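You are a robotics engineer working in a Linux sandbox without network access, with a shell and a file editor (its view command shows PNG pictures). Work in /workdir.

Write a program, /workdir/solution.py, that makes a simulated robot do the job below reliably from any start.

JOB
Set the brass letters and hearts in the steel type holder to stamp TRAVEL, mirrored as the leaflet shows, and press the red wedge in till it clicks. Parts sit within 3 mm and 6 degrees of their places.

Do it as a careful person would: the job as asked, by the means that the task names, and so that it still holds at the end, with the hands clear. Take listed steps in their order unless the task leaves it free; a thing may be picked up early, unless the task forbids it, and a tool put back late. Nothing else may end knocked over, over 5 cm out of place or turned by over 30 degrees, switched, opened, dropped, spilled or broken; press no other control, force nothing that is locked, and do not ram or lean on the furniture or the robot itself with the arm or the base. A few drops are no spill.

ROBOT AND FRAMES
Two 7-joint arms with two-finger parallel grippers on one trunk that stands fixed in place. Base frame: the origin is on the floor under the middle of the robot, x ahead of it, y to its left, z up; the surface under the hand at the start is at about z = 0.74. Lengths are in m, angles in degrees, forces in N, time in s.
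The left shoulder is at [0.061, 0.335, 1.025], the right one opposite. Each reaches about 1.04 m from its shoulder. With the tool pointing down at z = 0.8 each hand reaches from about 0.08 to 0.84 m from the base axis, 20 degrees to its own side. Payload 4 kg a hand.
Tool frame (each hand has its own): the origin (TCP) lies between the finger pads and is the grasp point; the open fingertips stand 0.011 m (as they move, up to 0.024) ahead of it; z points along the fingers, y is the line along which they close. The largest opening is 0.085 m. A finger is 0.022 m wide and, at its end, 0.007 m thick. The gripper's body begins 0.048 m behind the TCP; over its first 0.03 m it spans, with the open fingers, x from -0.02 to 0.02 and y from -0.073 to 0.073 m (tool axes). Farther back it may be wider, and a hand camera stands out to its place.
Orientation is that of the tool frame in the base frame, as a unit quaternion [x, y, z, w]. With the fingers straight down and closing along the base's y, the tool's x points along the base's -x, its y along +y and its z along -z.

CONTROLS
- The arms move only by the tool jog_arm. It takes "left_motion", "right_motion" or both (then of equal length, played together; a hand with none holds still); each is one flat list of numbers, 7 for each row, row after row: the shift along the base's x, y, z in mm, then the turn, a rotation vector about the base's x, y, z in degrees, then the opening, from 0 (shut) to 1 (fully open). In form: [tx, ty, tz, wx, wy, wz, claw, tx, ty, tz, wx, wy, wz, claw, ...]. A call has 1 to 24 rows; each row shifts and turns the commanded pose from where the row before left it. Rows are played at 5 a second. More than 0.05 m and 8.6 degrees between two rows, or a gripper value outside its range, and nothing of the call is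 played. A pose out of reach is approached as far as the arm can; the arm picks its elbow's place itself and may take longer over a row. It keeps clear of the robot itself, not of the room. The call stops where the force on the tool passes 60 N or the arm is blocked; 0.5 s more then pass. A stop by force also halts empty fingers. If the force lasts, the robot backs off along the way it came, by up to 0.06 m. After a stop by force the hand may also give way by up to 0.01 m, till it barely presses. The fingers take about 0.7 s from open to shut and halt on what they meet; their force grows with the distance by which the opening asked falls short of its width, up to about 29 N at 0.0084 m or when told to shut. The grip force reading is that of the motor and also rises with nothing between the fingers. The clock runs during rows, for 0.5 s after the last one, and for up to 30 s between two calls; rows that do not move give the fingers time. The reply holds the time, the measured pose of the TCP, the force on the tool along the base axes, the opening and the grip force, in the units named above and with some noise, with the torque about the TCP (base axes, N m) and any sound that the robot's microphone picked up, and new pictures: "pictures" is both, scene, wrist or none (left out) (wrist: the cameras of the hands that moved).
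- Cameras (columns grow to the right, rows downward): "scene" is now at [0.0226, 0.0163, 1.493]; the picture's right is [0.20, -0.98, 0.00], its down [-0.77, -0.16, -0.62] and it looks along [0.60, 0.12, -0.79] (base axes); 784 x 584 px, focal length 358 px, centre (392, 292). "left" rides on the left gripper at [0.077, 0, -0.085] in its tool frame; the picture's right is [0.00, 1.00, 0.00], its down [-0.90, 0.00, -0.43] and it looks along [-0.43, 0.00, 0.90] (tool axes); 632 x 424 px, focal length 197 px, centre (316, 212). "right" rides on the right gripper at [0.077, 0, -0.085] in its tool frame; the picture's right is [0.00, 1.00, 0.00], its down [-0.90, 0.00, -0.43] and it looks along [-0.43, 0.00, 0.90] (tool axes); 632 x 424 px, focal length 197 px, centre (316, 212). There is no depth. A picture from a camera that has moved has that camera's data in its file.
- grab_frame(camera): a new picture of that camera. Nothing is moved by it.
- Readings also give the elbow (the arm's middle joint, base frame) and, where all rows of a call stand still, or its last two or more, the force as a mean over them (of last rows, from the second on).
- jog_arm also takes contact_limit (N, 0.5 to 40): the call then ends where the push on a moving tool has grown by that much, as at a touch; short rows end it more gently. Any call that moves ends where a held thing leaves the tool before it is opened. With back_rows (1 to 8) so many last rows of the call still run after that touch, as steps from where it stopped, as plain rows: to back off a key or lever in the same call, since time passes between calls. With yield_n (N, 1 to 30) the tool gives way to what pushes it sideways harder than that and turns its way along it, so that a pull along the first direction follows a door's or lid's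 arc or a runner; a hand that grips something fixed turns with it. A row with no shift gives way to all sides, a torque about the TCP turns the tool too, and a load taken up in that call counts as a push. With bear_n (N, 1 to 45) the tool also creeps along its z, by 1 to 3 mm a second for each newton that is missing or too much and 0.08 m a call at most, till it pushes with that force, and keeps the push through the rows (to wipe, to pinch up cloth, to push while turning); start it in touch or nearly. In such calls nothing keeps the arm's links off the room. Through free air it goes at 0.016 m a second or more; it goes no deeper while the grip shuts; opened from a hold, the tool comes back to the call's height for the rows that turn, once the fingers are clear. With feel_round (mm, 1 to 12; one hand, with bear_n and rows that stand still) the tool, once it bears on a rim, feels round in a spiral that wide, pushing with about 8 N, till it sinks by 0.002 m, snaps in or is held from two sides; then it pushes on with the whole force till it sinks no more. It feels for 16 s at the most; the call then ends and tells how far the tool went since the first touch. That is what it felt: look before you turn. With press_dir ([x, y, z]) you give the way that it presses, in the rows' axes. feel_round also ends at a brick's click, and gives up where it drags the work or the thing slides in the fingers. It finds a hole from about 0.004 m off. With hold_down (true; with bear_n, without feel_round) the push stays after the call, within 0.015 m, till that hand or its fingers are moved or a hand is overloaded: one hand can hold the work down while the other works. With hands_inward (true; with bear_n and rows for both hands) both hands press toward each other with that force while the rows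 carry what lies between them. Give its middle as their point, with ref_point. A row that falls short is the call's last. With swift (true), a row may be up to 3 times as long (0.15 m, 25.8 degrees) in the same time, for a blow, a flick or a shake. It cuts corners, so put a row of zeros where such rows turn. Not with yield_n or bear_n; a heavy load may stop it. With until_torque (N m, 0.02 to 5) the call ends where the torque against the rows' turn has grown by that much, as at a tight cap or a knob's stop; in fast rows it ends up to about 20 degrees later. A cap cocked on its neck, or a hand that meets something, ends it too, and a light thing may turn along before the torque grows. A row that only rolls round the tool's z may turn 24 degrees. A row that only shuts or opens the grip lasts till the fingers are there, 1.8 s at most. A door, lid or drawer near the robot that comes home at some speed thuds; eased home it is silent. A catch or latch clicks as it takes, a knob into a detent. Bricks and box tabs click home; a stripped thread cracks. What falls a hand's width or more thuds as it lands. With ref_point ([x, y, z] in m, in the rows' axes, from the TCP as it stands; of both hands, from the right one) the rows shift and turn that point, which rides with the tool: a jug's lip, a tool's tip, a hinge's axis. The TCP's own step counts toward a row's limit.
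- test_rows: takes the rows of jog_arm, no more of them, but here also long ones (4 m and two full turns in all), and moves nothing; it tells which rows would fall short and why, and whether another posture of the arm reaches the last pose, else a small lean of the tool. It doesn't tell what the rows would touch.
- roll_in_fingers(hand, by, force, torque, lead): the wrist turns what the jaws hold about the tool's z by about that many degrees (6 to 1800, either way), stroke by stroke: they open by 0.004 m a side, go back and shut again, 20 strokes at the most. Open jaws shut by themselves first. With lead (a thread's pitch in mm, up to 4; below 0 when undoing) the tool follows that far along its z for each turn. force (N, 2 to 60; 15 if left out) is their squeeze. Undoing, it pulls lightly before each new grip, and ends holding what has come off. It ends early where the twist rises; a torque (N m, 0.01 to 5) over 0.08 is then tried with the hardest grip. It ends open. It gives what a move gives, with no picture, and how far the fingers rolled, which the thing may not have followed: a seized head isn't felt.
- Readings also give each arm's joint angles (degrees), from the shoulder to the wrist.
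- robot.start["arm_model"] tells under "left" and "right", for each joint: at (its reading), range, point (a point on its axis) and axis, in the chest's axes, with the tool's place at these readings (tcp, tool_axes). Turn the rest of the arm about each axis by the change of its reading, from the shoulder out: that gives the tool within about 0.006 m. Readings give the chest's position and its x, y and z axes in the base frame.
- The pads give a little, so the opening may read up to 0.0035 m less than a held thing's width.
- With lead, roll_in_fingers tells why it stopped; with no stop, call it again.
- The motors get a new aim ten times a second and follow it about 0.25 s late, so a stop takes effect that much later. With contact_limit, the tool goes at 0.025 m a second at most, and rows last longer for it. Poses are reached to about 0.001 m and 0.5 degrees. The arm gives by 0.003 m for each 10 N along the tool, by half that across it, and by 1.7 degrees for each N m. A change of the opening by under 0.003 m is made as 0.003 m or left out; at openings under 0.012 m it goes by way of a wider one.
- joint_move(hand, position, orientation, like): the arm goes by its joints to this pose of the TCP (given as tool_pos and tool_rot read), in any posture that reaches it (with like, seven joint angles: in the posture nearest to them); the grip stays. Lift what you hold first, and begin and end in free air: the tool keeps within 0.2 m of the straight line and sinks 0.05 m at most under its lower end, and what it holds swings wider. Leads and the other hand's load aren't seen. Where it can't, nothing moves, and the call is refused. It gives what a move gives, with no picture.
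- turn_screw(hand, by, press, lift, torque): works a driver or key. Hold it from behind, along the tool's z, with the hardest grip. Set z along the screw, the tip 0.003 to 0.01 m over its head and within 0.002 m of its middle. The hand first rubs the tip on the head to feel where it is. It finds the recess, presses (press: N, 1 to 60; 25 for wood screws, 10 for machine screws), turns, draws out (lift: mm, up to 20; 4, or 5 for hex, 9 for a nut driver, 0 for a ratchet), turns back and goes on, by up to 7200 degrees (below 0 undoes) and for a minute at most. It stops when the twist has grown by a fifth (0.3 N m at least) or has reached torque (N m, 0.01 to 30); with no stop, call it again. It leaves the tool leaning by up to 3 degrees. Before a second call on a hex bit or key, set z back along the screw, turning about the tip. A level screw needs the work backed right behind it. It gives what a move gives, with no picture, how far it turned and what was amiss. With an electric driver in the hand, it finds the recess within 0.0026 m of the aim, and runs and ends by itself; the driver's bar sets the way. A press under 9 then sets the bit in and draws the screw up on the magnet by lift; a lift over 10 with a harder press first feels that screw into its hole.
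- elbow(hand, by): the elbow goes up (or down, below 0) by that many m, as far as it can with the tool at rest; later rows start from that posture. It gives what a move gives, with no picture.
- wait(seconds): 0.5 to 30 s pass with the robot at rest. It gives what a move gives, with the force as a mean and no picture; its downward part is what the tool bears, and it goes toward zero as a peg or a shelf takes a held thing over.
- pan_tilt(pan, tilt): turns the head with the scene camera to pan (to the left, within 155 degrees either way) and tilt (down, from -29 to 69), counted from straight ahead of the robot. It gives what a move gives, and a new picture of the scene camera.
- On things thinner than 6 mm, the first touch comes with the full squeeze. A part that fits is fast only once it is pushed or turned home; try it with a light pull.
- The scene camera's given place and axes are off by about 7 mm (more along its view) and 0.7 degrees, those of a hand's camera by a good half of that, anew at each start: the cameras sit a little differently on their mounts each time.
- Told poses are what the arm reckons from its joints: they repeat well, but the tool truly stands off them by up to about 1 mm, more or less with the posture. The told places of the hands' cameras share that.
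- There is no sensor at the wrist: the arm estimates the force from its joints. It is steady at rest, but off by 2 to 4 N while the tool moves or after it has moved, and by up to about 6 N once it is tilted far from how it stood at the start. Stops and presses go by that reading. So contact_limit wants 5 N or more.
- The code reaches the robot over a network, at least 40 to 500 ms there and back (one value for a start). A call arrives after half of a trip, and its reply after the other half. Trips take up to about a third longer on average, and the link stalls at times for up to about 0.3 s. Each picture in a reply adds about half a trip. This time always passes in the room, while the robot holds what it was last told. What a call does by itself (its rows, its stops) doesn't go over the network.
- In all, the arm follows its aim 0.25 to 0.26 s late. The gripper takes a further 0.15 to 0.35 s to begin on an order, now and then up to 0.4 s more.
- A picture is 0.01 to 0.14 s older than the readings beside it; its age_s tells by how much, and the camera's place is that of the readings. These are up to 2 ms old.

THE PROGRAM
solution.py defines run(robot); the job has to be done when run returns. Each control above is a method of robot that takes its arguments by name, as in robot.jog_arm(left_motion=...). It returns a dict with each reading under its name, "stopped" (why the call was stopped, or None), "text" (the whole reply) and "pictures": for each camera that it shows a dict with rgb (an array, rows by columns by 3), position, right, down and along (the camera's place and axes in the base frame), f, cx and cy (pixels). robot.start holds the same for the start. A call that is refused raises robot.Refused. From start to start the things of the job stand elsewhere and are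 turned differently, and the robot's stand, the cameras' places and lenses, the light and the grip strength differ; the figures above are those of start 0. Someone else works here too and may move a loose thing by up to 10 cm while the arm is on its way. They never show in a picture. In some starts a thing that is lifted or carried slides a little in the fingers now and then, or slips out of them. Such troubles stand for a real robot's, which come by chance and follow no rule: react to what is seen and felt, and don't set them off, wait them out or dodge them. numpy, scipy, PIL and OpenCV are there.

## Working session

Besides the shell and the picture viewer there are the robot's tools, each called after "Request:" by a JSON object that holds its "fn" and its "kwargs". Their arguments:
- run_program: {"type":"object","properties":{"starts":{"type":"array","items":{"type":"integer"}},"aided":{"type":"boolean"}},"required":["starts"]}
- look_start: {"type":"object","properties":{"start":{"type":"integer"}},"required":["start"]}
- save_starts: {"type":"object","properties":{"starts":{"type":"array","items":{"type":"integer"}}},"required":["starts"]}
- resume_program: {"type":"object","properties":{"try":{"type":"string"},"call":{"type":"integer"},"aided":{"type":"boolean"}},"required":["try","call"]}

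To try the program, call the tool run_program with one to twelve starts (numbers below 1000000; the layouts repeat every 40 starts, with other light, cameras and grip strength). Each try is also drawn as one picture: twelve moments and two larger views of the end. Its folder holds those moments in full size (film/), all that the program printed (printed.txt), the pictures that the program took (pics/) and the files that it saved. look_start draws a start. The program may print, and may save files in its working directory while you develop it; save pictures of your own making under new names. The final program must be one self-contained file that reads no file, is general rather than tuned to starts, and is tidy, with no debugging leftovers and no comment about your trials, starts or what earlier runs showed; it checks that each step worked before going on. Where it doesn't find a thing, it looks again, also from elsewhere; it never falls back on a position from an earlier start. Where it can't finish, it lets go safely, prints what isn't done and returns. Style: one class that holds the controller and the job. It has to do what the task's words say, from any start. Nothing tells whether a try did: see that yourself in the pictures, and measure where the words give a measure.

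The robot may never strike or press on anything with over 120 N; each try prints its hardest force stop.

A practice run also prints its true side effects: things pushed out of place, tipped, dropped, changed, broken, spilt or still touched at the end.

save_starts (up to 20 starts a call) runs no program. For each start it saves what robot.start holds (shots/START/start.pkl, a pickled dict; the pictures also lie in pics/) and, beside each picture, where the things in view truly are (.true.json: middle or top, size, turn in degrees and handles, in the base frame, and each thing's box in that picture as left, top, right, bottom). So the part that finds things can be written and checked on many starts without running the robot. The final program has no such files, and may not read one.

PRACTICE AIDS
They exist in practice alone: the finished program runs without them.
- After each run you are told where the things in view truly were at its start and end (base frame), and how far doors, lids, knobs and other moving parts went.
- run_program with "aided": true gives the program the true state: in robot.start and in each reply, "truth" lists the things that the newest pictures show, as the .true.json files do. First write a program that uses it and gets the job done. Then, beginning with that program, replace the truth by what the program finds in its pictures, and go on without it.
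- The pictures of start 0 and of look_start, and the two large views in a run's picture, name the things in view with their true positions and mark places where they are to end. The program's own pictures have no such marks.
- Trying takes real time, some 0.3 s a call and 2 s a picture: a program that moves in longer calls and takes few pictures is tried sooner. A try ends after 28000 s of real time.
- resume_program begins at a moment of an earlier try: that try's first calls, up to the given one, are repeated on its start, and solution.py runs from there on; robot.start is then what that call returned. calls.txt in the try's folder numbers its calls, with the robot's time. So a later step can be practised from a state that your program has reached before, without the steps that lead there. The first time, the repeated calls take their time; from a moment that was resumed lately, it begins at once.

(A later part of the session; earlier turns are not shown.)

```bash
cd /workdir; ls; wc -l src/*.py; cat src/10_head.py src/20_types.py src/25_error.py
```

```text
base.py
base2.py
build.py
crop.py
dev.py
devdrop.py
edit.py
ex1.py
ex2.py
lg.sh
lst.py
m3.sh
mkglyph.py
mont.py
pics
runs
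seqs.py
shots
solution.py
src
start0
sv.py
t10.py
t11.py
t12.py
t13.py
t14.py
t15.py
t16.py
t17.py
t18.py
t19.py
t2.py
t20.py
t21.py
t22.py
t3.py
t4.py
t5.py
t6.py
t7.py
t8.py
t9.py
tmp
tpl1.py
truth.py
vis.py
   57 src/10_head.py
   34 src/20_types.py
    4 src/25_error.py
  172 src/30_motion.py
  450 src/40_vision.py
  586 src/50_plan.py
  208 src/60_job.py
 1511 total
"""Sets the brass type for TRAVEL in the steel holder and locks it with the red wedge.

Lengths are in metres and angles in degrees. A pose is a pair (position, rotation matrix) in the base frame.
A part's own axes: x along the line of type (away from the handle), y from its nick to its back, z out of its face.
The holder has the axes of a part that is set in it, and its origin on the table under the middle of the channel.
"""
import itertools
from types import SimpleNamespace

import cv2
import numpy as np
from scipy import ndimage
from scipy.optimize import least_squares, minimize
from scipy.spatial.transform import Rotation

MM = 0.001
UP = np.array([0.0, 0.0, 1.0])
CORNERS = np.array(list(itertools.product((-0.5, 0.5), repeat=3)))

HANDS = ("left", "right")
POINTING_DOWN = np.diag([-1.0, 1.0, -1.0])
FULL_GAP = 85 * MM
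FINGER_REACH = 23.5 * MM
SHUT_REACH = 24.3 * MM
FINGER_HALF_WIDTH = 11 * MM
CAMERA_MOUNT = np.array([77.0, 0.0, -85.0]) * MM
CAMERA_AXES = np.array([[0.0, -0.902, -0.431], [1.0, 0.0, 0.0], [0.0, -0.431, 0.902]])
# The hand as spheres (x, y, z, radius in mm, tool axes), mirrored in y. A finger's y counts from its pad.
FINGER = [(x, y, z, 0) for x in (-11, -5.5, 0, 5.5, 11) for y, z in ((0, 23.5), (7, 23.5), (0, 12), (9, 12))]
FINGER += [(-6, 9, -2, 8), (6, 9, -2, 8), (0, 20, -24, 16)]
PALM = [(0, 42, -52, 26), (0, 0, -90, 42), (0, 0, -150, 45), (0, 0, -230, 52), (0, 0, -310, 60), (82, 22, -97, 21)]
FREE_ROWS = 232  # the rows of a hand's picture in which the gripper never shows
BRASS = 0.2  # the levels of brassiness and redness at which a part begins
RED = 0.17
FACE_MARKING = 0.5  # the marking that tells a type's face from its plain sides
ON_A_PLANE = (9, 9, 0, 0, 0, 30)  # the slack of a part that rests on a plane, and of one that may lean
ANY_WAY = (9, 9, 9, 30, 30, 30)
RAYS = np.array([(np.cos(angle), np.sin(angle)) for angle in np.radians(np.arange(0, 360, 9))])
MAP_HALF = (0.6, 0.8)
CRUISE = 85 * MM  # the height of the TCP over the table on its way
HOLDER_CLARITY = 0.085
DETOUR = 7  # the cost of setting a part down on its way

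TABLE = 0.74
HOLDER_SIZE = np.array([187.5, 57.5, 18.2]) * MM
HANDLE_SIZE = np.array([77.0, 20.0, 19.0]) * MM
CHANNEL_MOUTH = np.array([157.8, 23.8]) * MM
CHANNEL_LENGTH = 156 * MM
CHANNEL_FLOOR = 8 * MM
TYPE_DEPTH = 22 * MM
TYPE_HEIGHT = 23 * MM
WEDGE_SIZE = np.array([16.0, 22.0, 21.0]) * MM
WEDGE_TIP = 12.3 * MM
WEDGE_TAPER = 5 * MM

# The line as the leaflet shows it, from the handle's end on.
LINE = ("heart", "L", "E", "V", "A", "R", "T", "heart")

# Each type: its width in mm, and the outlines of its mirrored sign in tenths of a mm from the middle of its face.
TYPES = {
    "heart": (15.3, "-46,52 -58,42 -62,32 -62,12 -50,-6 0,-54 54,0 62,14 62,32 50,48 34,54 14,50 0,34 -22,54"),
    "L": (16.7, "-12,81 -16,75 -14,69 8,65 14,58 12,-62 4,-67 -18,-67 -36,-62 -48,-46 -54,-26 -66,-22 -70,-25 "
                "-66,-78 -64,-81 66,-81 70,-71 46,-63 42,-57 42,56 48,65 66,68 68,78 66,81"),
    "E": (16.6, "-54,80 -59,40 -55,32 -45,34 -37,55 -25,65 15,66 13,7 -8,7 -18,16 -26,35 -35,33 -35,-32 -23,-32 "
                "-21,-19 -13,-8 13,-6 16,-53 14,-63 6,-68 -29,-66 -37,-62 -47,-49 -55,-26 -67,-23 -69,-33 -65,-78 "
                "-60,-81 66,-80 69,-77 66,-69 49,-65 42,-57 41,38 44,63 65,68 68,78 65,81"),
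    "V": (20.3, "-86,80 -88,72 -72,64 -60,54 -6,-78 -2,-82 6,-80 14,-68 66,60 72,66 84,68 88,78 84,82 16,82 12,78 "
                "16,68 30,66 34,58 0,-26 -8,-36 -42,52 -36,64 -18,70 -18,78 -22,82"),
    "A": (20.2, "-4,81 -64,-58 -72,-65 -84,-66 -86,-77 -82,-80 -18,-80 -16,-70 -34,-61 -32,-49 -24,-28 18,-26 34,-28 "
                "40,-46 40,-58 32,-65 18,-69 20,-80 82,-81 86,-70 68,-62 56,-48 10,71 2,81 / 4,38 12,30 26,-12 "
                "24,-14 -16,-11"),
    "R": (18.3, "-38,70 -52,52 -52,30 -48,18 -24,-2 -32,-6 -40,-16 -54,-58 -60,-62 -74,-58 -78,-68 -60,-80 -36,-78 "
                "-24,-62 -18,-26 -12,-14 2,-6 22,-6 26,-10 24,-56 8,-68 8,-76 32,-78 76,-78 78,-68 74,-64 60,-62 "
                "52,-56 52,54 58,66 74,68 78,78 -12,80 / 22,68 26,66 26,8 2,6 -12,12 -20,18 -24,30 -20,56 -12,64 "
                "-2,68"),
    "T": (16.2, "-62,80 -67,46 -65,24 -53,26 -43,54 -34,62 -22,68 -13,64 -14,-56 -20,-64 -42,-68 -45,-78 -34,-82 "
                "41,-80 44,-78 41,-68 20,-66 13,-58 12,64 14,68 27,66 38,60 51,38 54,24 62,22 67,26 63,78 53,82"),
    "F": (15.6, "-58,80 -64,36 -56,32 -48,36 -42,54 -34,62 -20,68 6,68 10,64 10,8 8,4 -16,6 -30,34 -38,32 -40,28 "
                "-40,-34 -36,-40 -28,-38 -26,-24 -16,-12 -10,-8 10,-10 10,-60 0,-66 -18,-68 -20,-78 -16,-82 62,-80 "
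                "64,-74 60,-68 42,-66 38,-58 36,56 42,64 62,70 64,78 58,82"),
    "K": (19.6, "-76,80 -78,71 -56,59 -14,8 -32,-7 -60,-55 -66,-63 -80,-68 -84,-77 -80,-80 -18,-81 -14,-71 -28,-67 "
                "-32,-61 -10,-22 4,-8 26,-5 30,-7 30,-56 24,-65 10,-71 10,-78 12,-81 82,-81 84,-73 80,-68 66,-67 "
                "58,-60 56,52 62,64 80,67 84,77 80,81 10,78 12,68 20,67 30,60 30,10 20,7 2,13 -30,50 -30,62 -16,69 "
                "-18,81"),
    "P": (15.9, "-46,71 -57,59 -63,41 -66,37 -66,30 -55,0 -32,-16 10,-20 13,-24 13,-59 4,-65 -11,-65 -15,-77 -10,-81 "
                "63,-79 65,-69 46,-63 42,-55 40,28 44,61 63,67 65,77 59,81 -19,81 / -11,67 2,67 13,63 15,2 11,-4 "
                "-13,-4 -23,0 -32,16 -36,26 -32,49 -25,61"),
    "Y": (19.8, "-82,80 -85,72 -64,62 -56,54 -16,-19 -17,-58 -23,-64 -44,-67 -47,-70 -46,-79 39,-80 39,-67 23,-66 "
                "13,-59 12,-21 59,58 68,66 83,70 85,78 82,81 12,81 10,72 27,67 29,61 0,10 -10,0 -39,54 -39,60 -34,66 "
                "-20,71 -20,78 -28,81"),
}


class Unfinished(Exception):
    """The job cannot be taken further."""
```

```bash
cd /workdir; cat src/30_motion.py; cat build.py dev.py devdrop.py edit.py lg.sh m3.sh
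```

```text
class TypeSetter:
    """The controller of both arms, and the job."""

    def __init__(self, robot):
        self.robot = robot
        self.state = robot.start
        self.arms = self.read_arms()
        self.aim = {hand: self.pose(hand) for hand in HANDS}
        self.gap = dict.fromkeys(HANDS, FULL_GAP)
        self.parked = set()
        self.unreached = []
        self.pressing = False
        self.clicked = False
        self.mount = {camera: np.zeros(6) for camera in HANDS + ("scene",)}
        self.calibrated = set()
        self.signs = {}
        self.stencils = self.make_stencils()
        self.table = TABLE
        self.scene = self.bounds = self.heights = self.holder = self.held = None
        self.parts = []
        self.last_seen = {}
        self.unsearched = []
        self.count = self.setbacks = 0

    # ---------------------------------------------------------------- geometry

    @staticmethod
    def turn(axis, degrees):
        return Rotation.from_rotvec(np.radians(degrees) * np.asarray(axis, float)).as_matrix()

    @staticmethod
    def rotation(vector):
        return Rotation.from_rotvec(vector, degrees=True).as_matrix()

    @staticmethod
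    def rotation_vector(matrix):
        return Rotation.from_matrix(matrix).as_rotvec(degrees=True)

    @staticmethod
    def unit(vector):
        return vector / max(np.linalg.norm(vector), 1e-9)

    @staticmethod
    def wrap(degrees):
        return (degrees + 180.0) % 360.0 - 180.0

    @staticmethod
    def heading(vector):
        return np.degrees(np.arctan2(vector[1], vector[0]))

    def tool_axes(self, yaw, lean=(0.0, 0.0, 0.0)):
        """The tool pointing down, turned by yaw about the vertical and then leaned by a level rotation vector."""
        return self.rotation(lean) @ self.turn(UP, yaw) @ POINTING_DOWN

    def yaw_and_lean(self, axes):
        lean = self.unit(np.cross(-UP, axes[:, 2])) * np.degrees(np.arccos(np.clip(-axes[2, 2], -1, 1)))
        return self.heading(-self.rotation(-lean) @ axes[:, 0]), lean

    @staticmethod
    def compose(outer, inner):
        return outer[0] + outer[1] @ inner[0], outer[1] @ inner[1]

    @staticmethod
    def relative(frame, pose):
        return (pose[0] - frame[0]) @ frame[1], frame[1].T @ pose[1]

    @staticmethod
    def angle_between(axes, others):
        return np.degrees(np.arccos(np.clip((np.sum(axes * others) - 1) / 2, -1, 1)))

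    @staticmethod
    def apart(point, other):
        """The distance between two points as seen from above."""
        return np.hypot(*(point - other)[:2])

    # ---------------------------------------------------------------- arms

    def read_arms(self):
        """Shoulder, link lengths and the sense of the last joint of each arm."""
        arms = {}
        for hand in HANDS:
            model = self.state["arm_model"][hand]
            shoulder, elbow, wrist = (np.array(model["point"][joint]) for joint in (1, 3, 5))
            arms[hand] = SimpleNamespace(
                shoulder=self.state["chest position"] + shoulder @ np.array(self.state["chest axes"]),
                upper=np.linalg.norm(elbow - shoulder), fore=np.linalg.norm(wrist - elbow),
                hand=np.linalg.norm(model["tcp"] - wrist),
                sense=np.sign(np.dot(model["axis"][6], model["tool_axes"][2])))
        return arms

    def pose(self, hand):
        return np.array(self.state[f"{hand}_tool_pos"]), Rotation.from_quat(self.state[f"{hand}_tool_rot"]).as_matrix()

    def force(self, hand):
        return np.array(self.state.get(f"{hand}_mean force", self.state[f"{hand}_contact_force"]))

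    def posture(self, hand, position, axes):
        """With the elbow up: the share of the arm's length in use, the wrist's bend and its roll."""
        arm = self.arms[hand]
        line = position - arm.hand * axes[:, 2] - arm.shoulder
        length = np.linalg.norm(line)
        line = line / length
        along = np.clip((length ** 2 + arm.fore ** 2 - arm.upper ** 2) / (2 * length * arm.fore), -1, 1)
        forearm = along * line - np.sqrt(1 - along ** 2) * self.unit(UP - line[2] * line)
        local = forearm @ axes
        return length / (arm.upper + arm.fore), np.degrees(np.arccos(local[2])), -arm.sense * self.heading(local)

    def wrist_roll(self, hand, pose):
        """The reading that the last joint would have at a pose."""
        change = self.posture(hand, *pose)[2] - self.posture(hand, *self.pose(hand))[2]
        return self.wrap(self.state[f"{hand}_joint angles"][6] + change)

    def strain(self, hand, pose):
        """How awkward a pose is for the arm: 0 when easy, infinite when out of reach."""
        stretch, bend, _ = self.posture(hand, *pose)
        if not (0.38 < stretch < 0.984 and 18 < bend < 110 and np.hypot(*pose[0][:2]) > 0.3):
            return np.inf
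        failures = sum(other == hand and self.apart(position, pose[0]) < 0.05 and self.angle_between(axes, pose[1]) < 12
                       for other, (position, axes) in self.unreached)
        roll = abs(self.wrist_roll(hand, pose))
        return (max(0, stretch - 0.94) / 0.03) ** 2 + max(0, roll - 140) / 10 + 20 * failures

    def line(self, start, goal, step=45 * MM, winding=0):
        """Poses a row apart from start to goal, with so many full turns of the wrist added."""
        (yaw, lean), (goal_yaw, goal_lean) = self.yaw_and_lean(start[1]), self.yaw_and_lean(goal[1])
        spin = self.wrap(goal_yaw - yaw) + 360 * winding
        for rows in itertools.count(int(max(np.linalg.norm(goal[0] - start[0]) / step, abs(spin) / 8.3)) + 1):
            poses = [(start[0] + t * (goal[0] - start[0]), self.tool_axes(yaw + t * spin, lean + t * (goal_lean - lean)))
                     for t in np.linspace(0, 1, rows + 1)]
            if all(self.angle_between(before[1], after[1]) < 8.4 for before, after in zip(poses, poses[1:])):
                return poses[1:]

    def play(self, hand, poses, gap=None, rest=0, **options):
        """Runs the hand through the poses and rests so many rows. Tells whether it arrived."""
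        if gap is not None:
            self.gap[hand] = gap
        poses = list(poses) or [self.aim[hand]]
        poses += poses[-1:] * rest
        while poses:
            batch, poses = poses[:24], poses[24:]
            rows = []
            for position, axes in batch:
                rows += [*(position - self.aim[hand][0]) / MM, *self.rotation_vector(axes @ self.aim[hand][1].T),
                         min(1.0, self.gap[hand] / FULL_GAP)]
                self.aim[hand] = (position, axes)
            self.state = self.robot.jog_arm(**{f"{hand}_motion": [float(value) for value in rows]}, **options)
            self.clicked |= any(sound in self.state["text"].partition("heard")[2] for sound in ("snap", "click"))
            position, axes = self.pose(hand)
            miss, twist = position - self.aim[hand][0], self.rotation_vector(axes @ self.aim[hand][1].T)
            astray = np.linalg.norm(miss) > 4 * MM or np.linalg.norm(twist) > 2
            if self.state["stopped"] or astray and not self.pressing:
                self.aim[hand] = (position, axes)
                return False
        if not self.pressing and (np.linalg.norm(miss) < 1.5 * MM or "contact_limit" not in options):
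            self.aim[hand] = (self.aim[hand][0] + 0.4 * miss, self.rotation(0.3 * twist) @ self.aim[hand][1])
        return True

    def move(self, hand, pose, step=45 * MM, **options):
        return self.play(hand, self.line(self.aim[hand], pose, step), **options)

    def shift(self, hand, by, step=15 * MM, **options):
        position, axes = self.aim[hand]
        return self.move(hand, (position + by, axes), step, **options)

    def turning_line(self, hand, start, goal, roll, step):
        """The line whose winding keeps the last joint, which starts at roll, inside its range."""
        poses = self.line(start, goal, step)
        rolls = np.array([self.posture(hand, *pose)[2] for pose in [start] + poses])
        excess = round((roll + self.wrap(np.diff(rolls)).sum()) / 360)
        return self.line(start, goal, step, excess * self.arms[hand].sense) if excess else poses
import glob,sys
def source(): return ''.join(open(f).read() for f in sorted(glob.glob('/workdir/src/*.py')))
def module():
    import types; m=types.ModuleType('sol'); s=source(); open('/workdir/tmp/sol.py','w').write(s); exec(compile(s,'/workdir/tmp/sol.py','exec'),m.__dict__); return m
def bare(m):
    import numpy as np
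    b=m.TypeSetter.__new__(m.TypeSetter); b.mount={k:np.zeros(6) for k in('left','right','scene')}; b.table=.74; b.signs={}; b.stencils=b.make_stencils(); return b
if __name__=='__main__':
    s=source()
    for f in sys.argv[1:]: s+=open(f).read()
    open('/workdir/solution.py','w').write(s); compile(s,'s','exec'); print(len(s.splitlines()),'lines')


import pickle,time,traceback
class Dev(TypeSetter):
    def __init__(s,robot):
        s.log=open('log.txt','w'); s.views=[]; s.truth=[]; s.t0=time.process_time()
        super().__init__(robot)
    def say(s,*a):
        print(('%6.1f '%s.state['time_s']+' '.join(map(str,a))).replace('np.float64',''),file=s.log,flush=True)
    def snapshot(s,camera):
        r=s.robot.grab_frame(camera=camera); s.truth=r.get('truth',[])
        v=s.develop(camera,r['pictures'][camera]); v.n=len(s.views)
        s.views.append(dict(camera=camera,pic=r['pictures'][camera],truth=s.truth,mount=s.mount[camera].copy(),pose=None if camera=='scene' else s.pose(camera),held=s.held and (s.held.part.kind,s.held.seat),holder=s.holder,count=s.count,parts=[(p.kind,p.centre,p.axes) for p in s.parts],heights=None if s.heights is None else s.heights.astype(np.float16)))
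        import inspect
        if len(s.views)>200: raise Unfinished('dev limit')
        s.say('  pic',v.n,camera,[f.function for f in inspect.stack()[1:6] if f.function not in('look','run','advance')])
        return v
    def play(s,hand,poses,gap=None,rest=0,**o):
        poses=list(poses); ok=super().play(hand,poses,gap,rest,**o)
        t=s.state['text']; heard=t[t.index('heard'):][:40].split('\n')[0] if 'heard' in t else ''
        if (not ok and 'contact_limit' not in o) or heard or (s.state['stopped'] and 'contact_limit' not in o): s.say('  !! play',hand,ok,s.state['stopped'],heard,poses and np.round((s.pose(hand)[0]-poses[-1][0])/MM,1),s.state[hand+'_joint angles'],s.state[hand+'_finger_gap'])
        return ok
    def true(s,kind,c):
        T=[t for t in s.truth if {'heart':'brass heart','wedge':'locking wedge','holder':'steel type holder'}.get(kind,'letter %s type'%kind.lower())==t['name']]
        return min(T,key=lambda t:np.linalg.norm(c-t['centre'])) if T else None
    def err(s,p):
        t=s.true(p.kind,p.centre)
        return '' if not t else ('err',*np.round((p.centre-t['centre'])/MM).astype(int).tolist(),round(s.wrap(s.heading(p.axes[:,0])-t['yaw'])),'tilt',t['tilt'])
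    def solve_mount(s,hand,sights):
        r=super().solve_mount(hand,sights); s.say('mount',hand,r,sum(len(v.read) for v in sights),s.mount[hand].round(2)); return r
    def feel_table(s,hand):
        super().feel_table(hand); s.say('table',s.table,round(s.pose(hand)[0][2]-.03-SHUT_REACH,4))
    def close_up(s,hand):
        r=super().close_up(hand)
        if r: s.say('!! CLOSED UP')
        return r
    def fit_holder(s,view,guess,reach):
        p,q=super().fit_holder(view,guess,reach); t=s.true('holder',p[0]); d=s.relative(guess,p)
        s.say('  holder q %.3f'%q,'moved',(d[0][:2]/MM).round(1),round(s.heading(d[1][:,0]),1),t and ('err',(((p[0]-.0385*p[1][:,0]-t['centre'])@p[1])[:2]/MM).round(1).tolist(),round(s.wrap(s.heading(p[1][:,0])-t['yaw']),1)) or ''); return p,q
    def fit_part(s,O,kind,c):
        r=super().fit_part(O,kind,c); s.say('  type',kind,len(O),c.round(3),r and (r.axes[:,2].round(2),r.axes[2].round(2),round(r.match,2),s.err(r))); return r
    def park(s,hand):
        if hand not in s.parked and s.twisted(hand): s.say('!! TWISTED',s.state[hand+'_joint angles'])
        super().park(hand)
    def let_go(s,g):
        if s.dropped(): s.say('!! LOST',g.part.kind,s.pose(g.hand)[0].round(3))
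        super().let_go(g)
    def set_aside(s):
        s.say('!! ASIDE'); super().set_aside()
    def take(s,g):
        r=super().take(g)
        if not r: s.say('!! TAKE FAILED',s.state['stopped'],s.state[g.hand+'_finger_gap'])
        return r
    def report(s,what,v):
        h=s.held and s.held.hand
        if what=='plan':
            if not v: return s.say('!! no plan/confirm')
            y,l=s.yaw_and_lean(v.pose[1]); s.say('PLAN',v.part.kind,v.hand,'goal' if v.goal else 'insert',v.part.centre.round(3),'cost %.1f yaw %.0f lean %.0f open %.0f'%(v.cost,y,np.linalg.norm(l),v.opening/MM),'match %.2f'%v.part.match,s.err(v.part),np.round(s.state[v.hand+'_joint angles'][:3]))
        elif what=='seat': s.say('  seat',None if v is None else (((v[0]-s.held.seat[0])/MM).round(1),s.rotation_vector(v[1]@s.held.seat[1].T).round(1)))
        elif what in('down','slid'): s.say('  '+what,((s.pose(h)[0]-v)@s.holder[1]/MM).round(1),s.force(h),s.state['stopped'] and 'STOP')
        elif what=='press':
            h=[k for k in HANDS if k not in s.parked][0]; s.say('  press',((s.pose(h)[0]-v)@s.holder[1]/MM).round(1),s.force(h),s.clicked)
        elif what=='line': s.say('LINE',s.count,' '.join('%s(%.1f,%.1f,%.0f)'%(p.kind,(c[0]-s.place_of(min(i,8))[0][0])/MM,c[1]/MM,s.heading(a[:,0])) for i,(p,c,a) in enumerate(s.in_line())))
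def run(robot):
    d=Dev(robot)
    try: d.run()
    except Exception: print(traceback.format_exc()[-900:]); d.say(traceback.format_exc())
    pickle.dump(d.views,open('views.pkl','wb'))
    print('pics',len(d.views),'cpu',round(time.process_time()-d.t0))


class Drop(Dev):
    P=0.3
    def __init__(s,robot):
        super().__init__(robot); s.rng=np.random.default_rng(int(robot.start['pictures']['scene']['rgb'].sum())%100000); s.drops=0
    def take(s,g):
        r=super().take(g); s.fuse=s.rng.integers(0,3) if s.rng.random()<s.P and s.drops<5 else -1
        if s.drops==0 and s.count>=1: s.fuse=s.rng.integers(0,2)
        return r
    def follow(s,hand,waypoints,**o):
        if s.held and not s.dropped():
            s.fuse-=1
            if s.fuse==-1:
                poses=s.route(hand,waypoints); k=s.rng.integers(0,len(poses)+1)
                s.play(hand,poses[:k]); p,a=s.aim[hand]
                if p[2]>s.table+.06:
                    b=s.turn(a[:,1],s.rng.uniform(-40,40))@s.turn(a[:,0],s.rng.uniform(-15,15))@a
                    if np.isfinite(s.strain(hand,(p,b))): s.move(hand,(p,b))
                s.play(hand,[],gap=26*MM,rest=2); s.move(hand,(p,a),gap=0.0,rest=4); s.drops+=1
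                s.say('!! DEV DROP',s.held.part.kind,p.round(3)); return False
        return super().follow(hand,waypoints,**o)
Dev=Drop
def sub(f,a,b,n=1):
    s=open(f).read(); assert s.count(a)>=1,(f,a); open(f,'w').write(s.replace(a,b,n))
def between(f,a,b,new):
    s=open(f).read(); i=s.index(a); j=s.index(b,i) if b else len(s); open(f,'w').write(s[:i]+new+s[j:])
H,M,V,P,J=['/workdir/src/%s.py'%n for n in('10_head','30_motion','40_vision','50_plan','60_job')]
#!/bin/bash
# lg.sh RUNPREFIX : digest of notable log lines
for d in runs/$1*; do echo "== $d: $(cat $d/printed.txt | tr '\n' ' ' | cut -c1-200)"; grep -E "!!|mount .* False|Trace|Error|goal|  type |q 0\.0" $d/log.txt | grep -v "heard: snap\|ASIDE\|left the tool\|DEV DROP" | sed 's/array//g; s/  */ /g; s/[()'"'"']//g' | cut -c1-${2:-150} | head -${3:-30}; grep LINE $d/log.txt | tail -1 | cut -c1-200; done
#!/bin/bash
# m3.sh "run x y z ids" ... : stacked crops
i=0; for a in "$@"; do python crop.py $a; cp tmp/a.png tmp/s$i.png; i=$((i+1)); done
python - <<X
from PIL import Image; import numpy as np
A=[np.array(Image.open('/workdir/tmp/s%d.png'%k)) for k in range($i)]; w=max(a.shape[1] for a in A)
Image.fromarray(np.vstack([np.pad(a,((0,0),(0,w-a.shape[1]),(0,0))) for a in A])).save('/workdir/tmp/a.png')
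X
```

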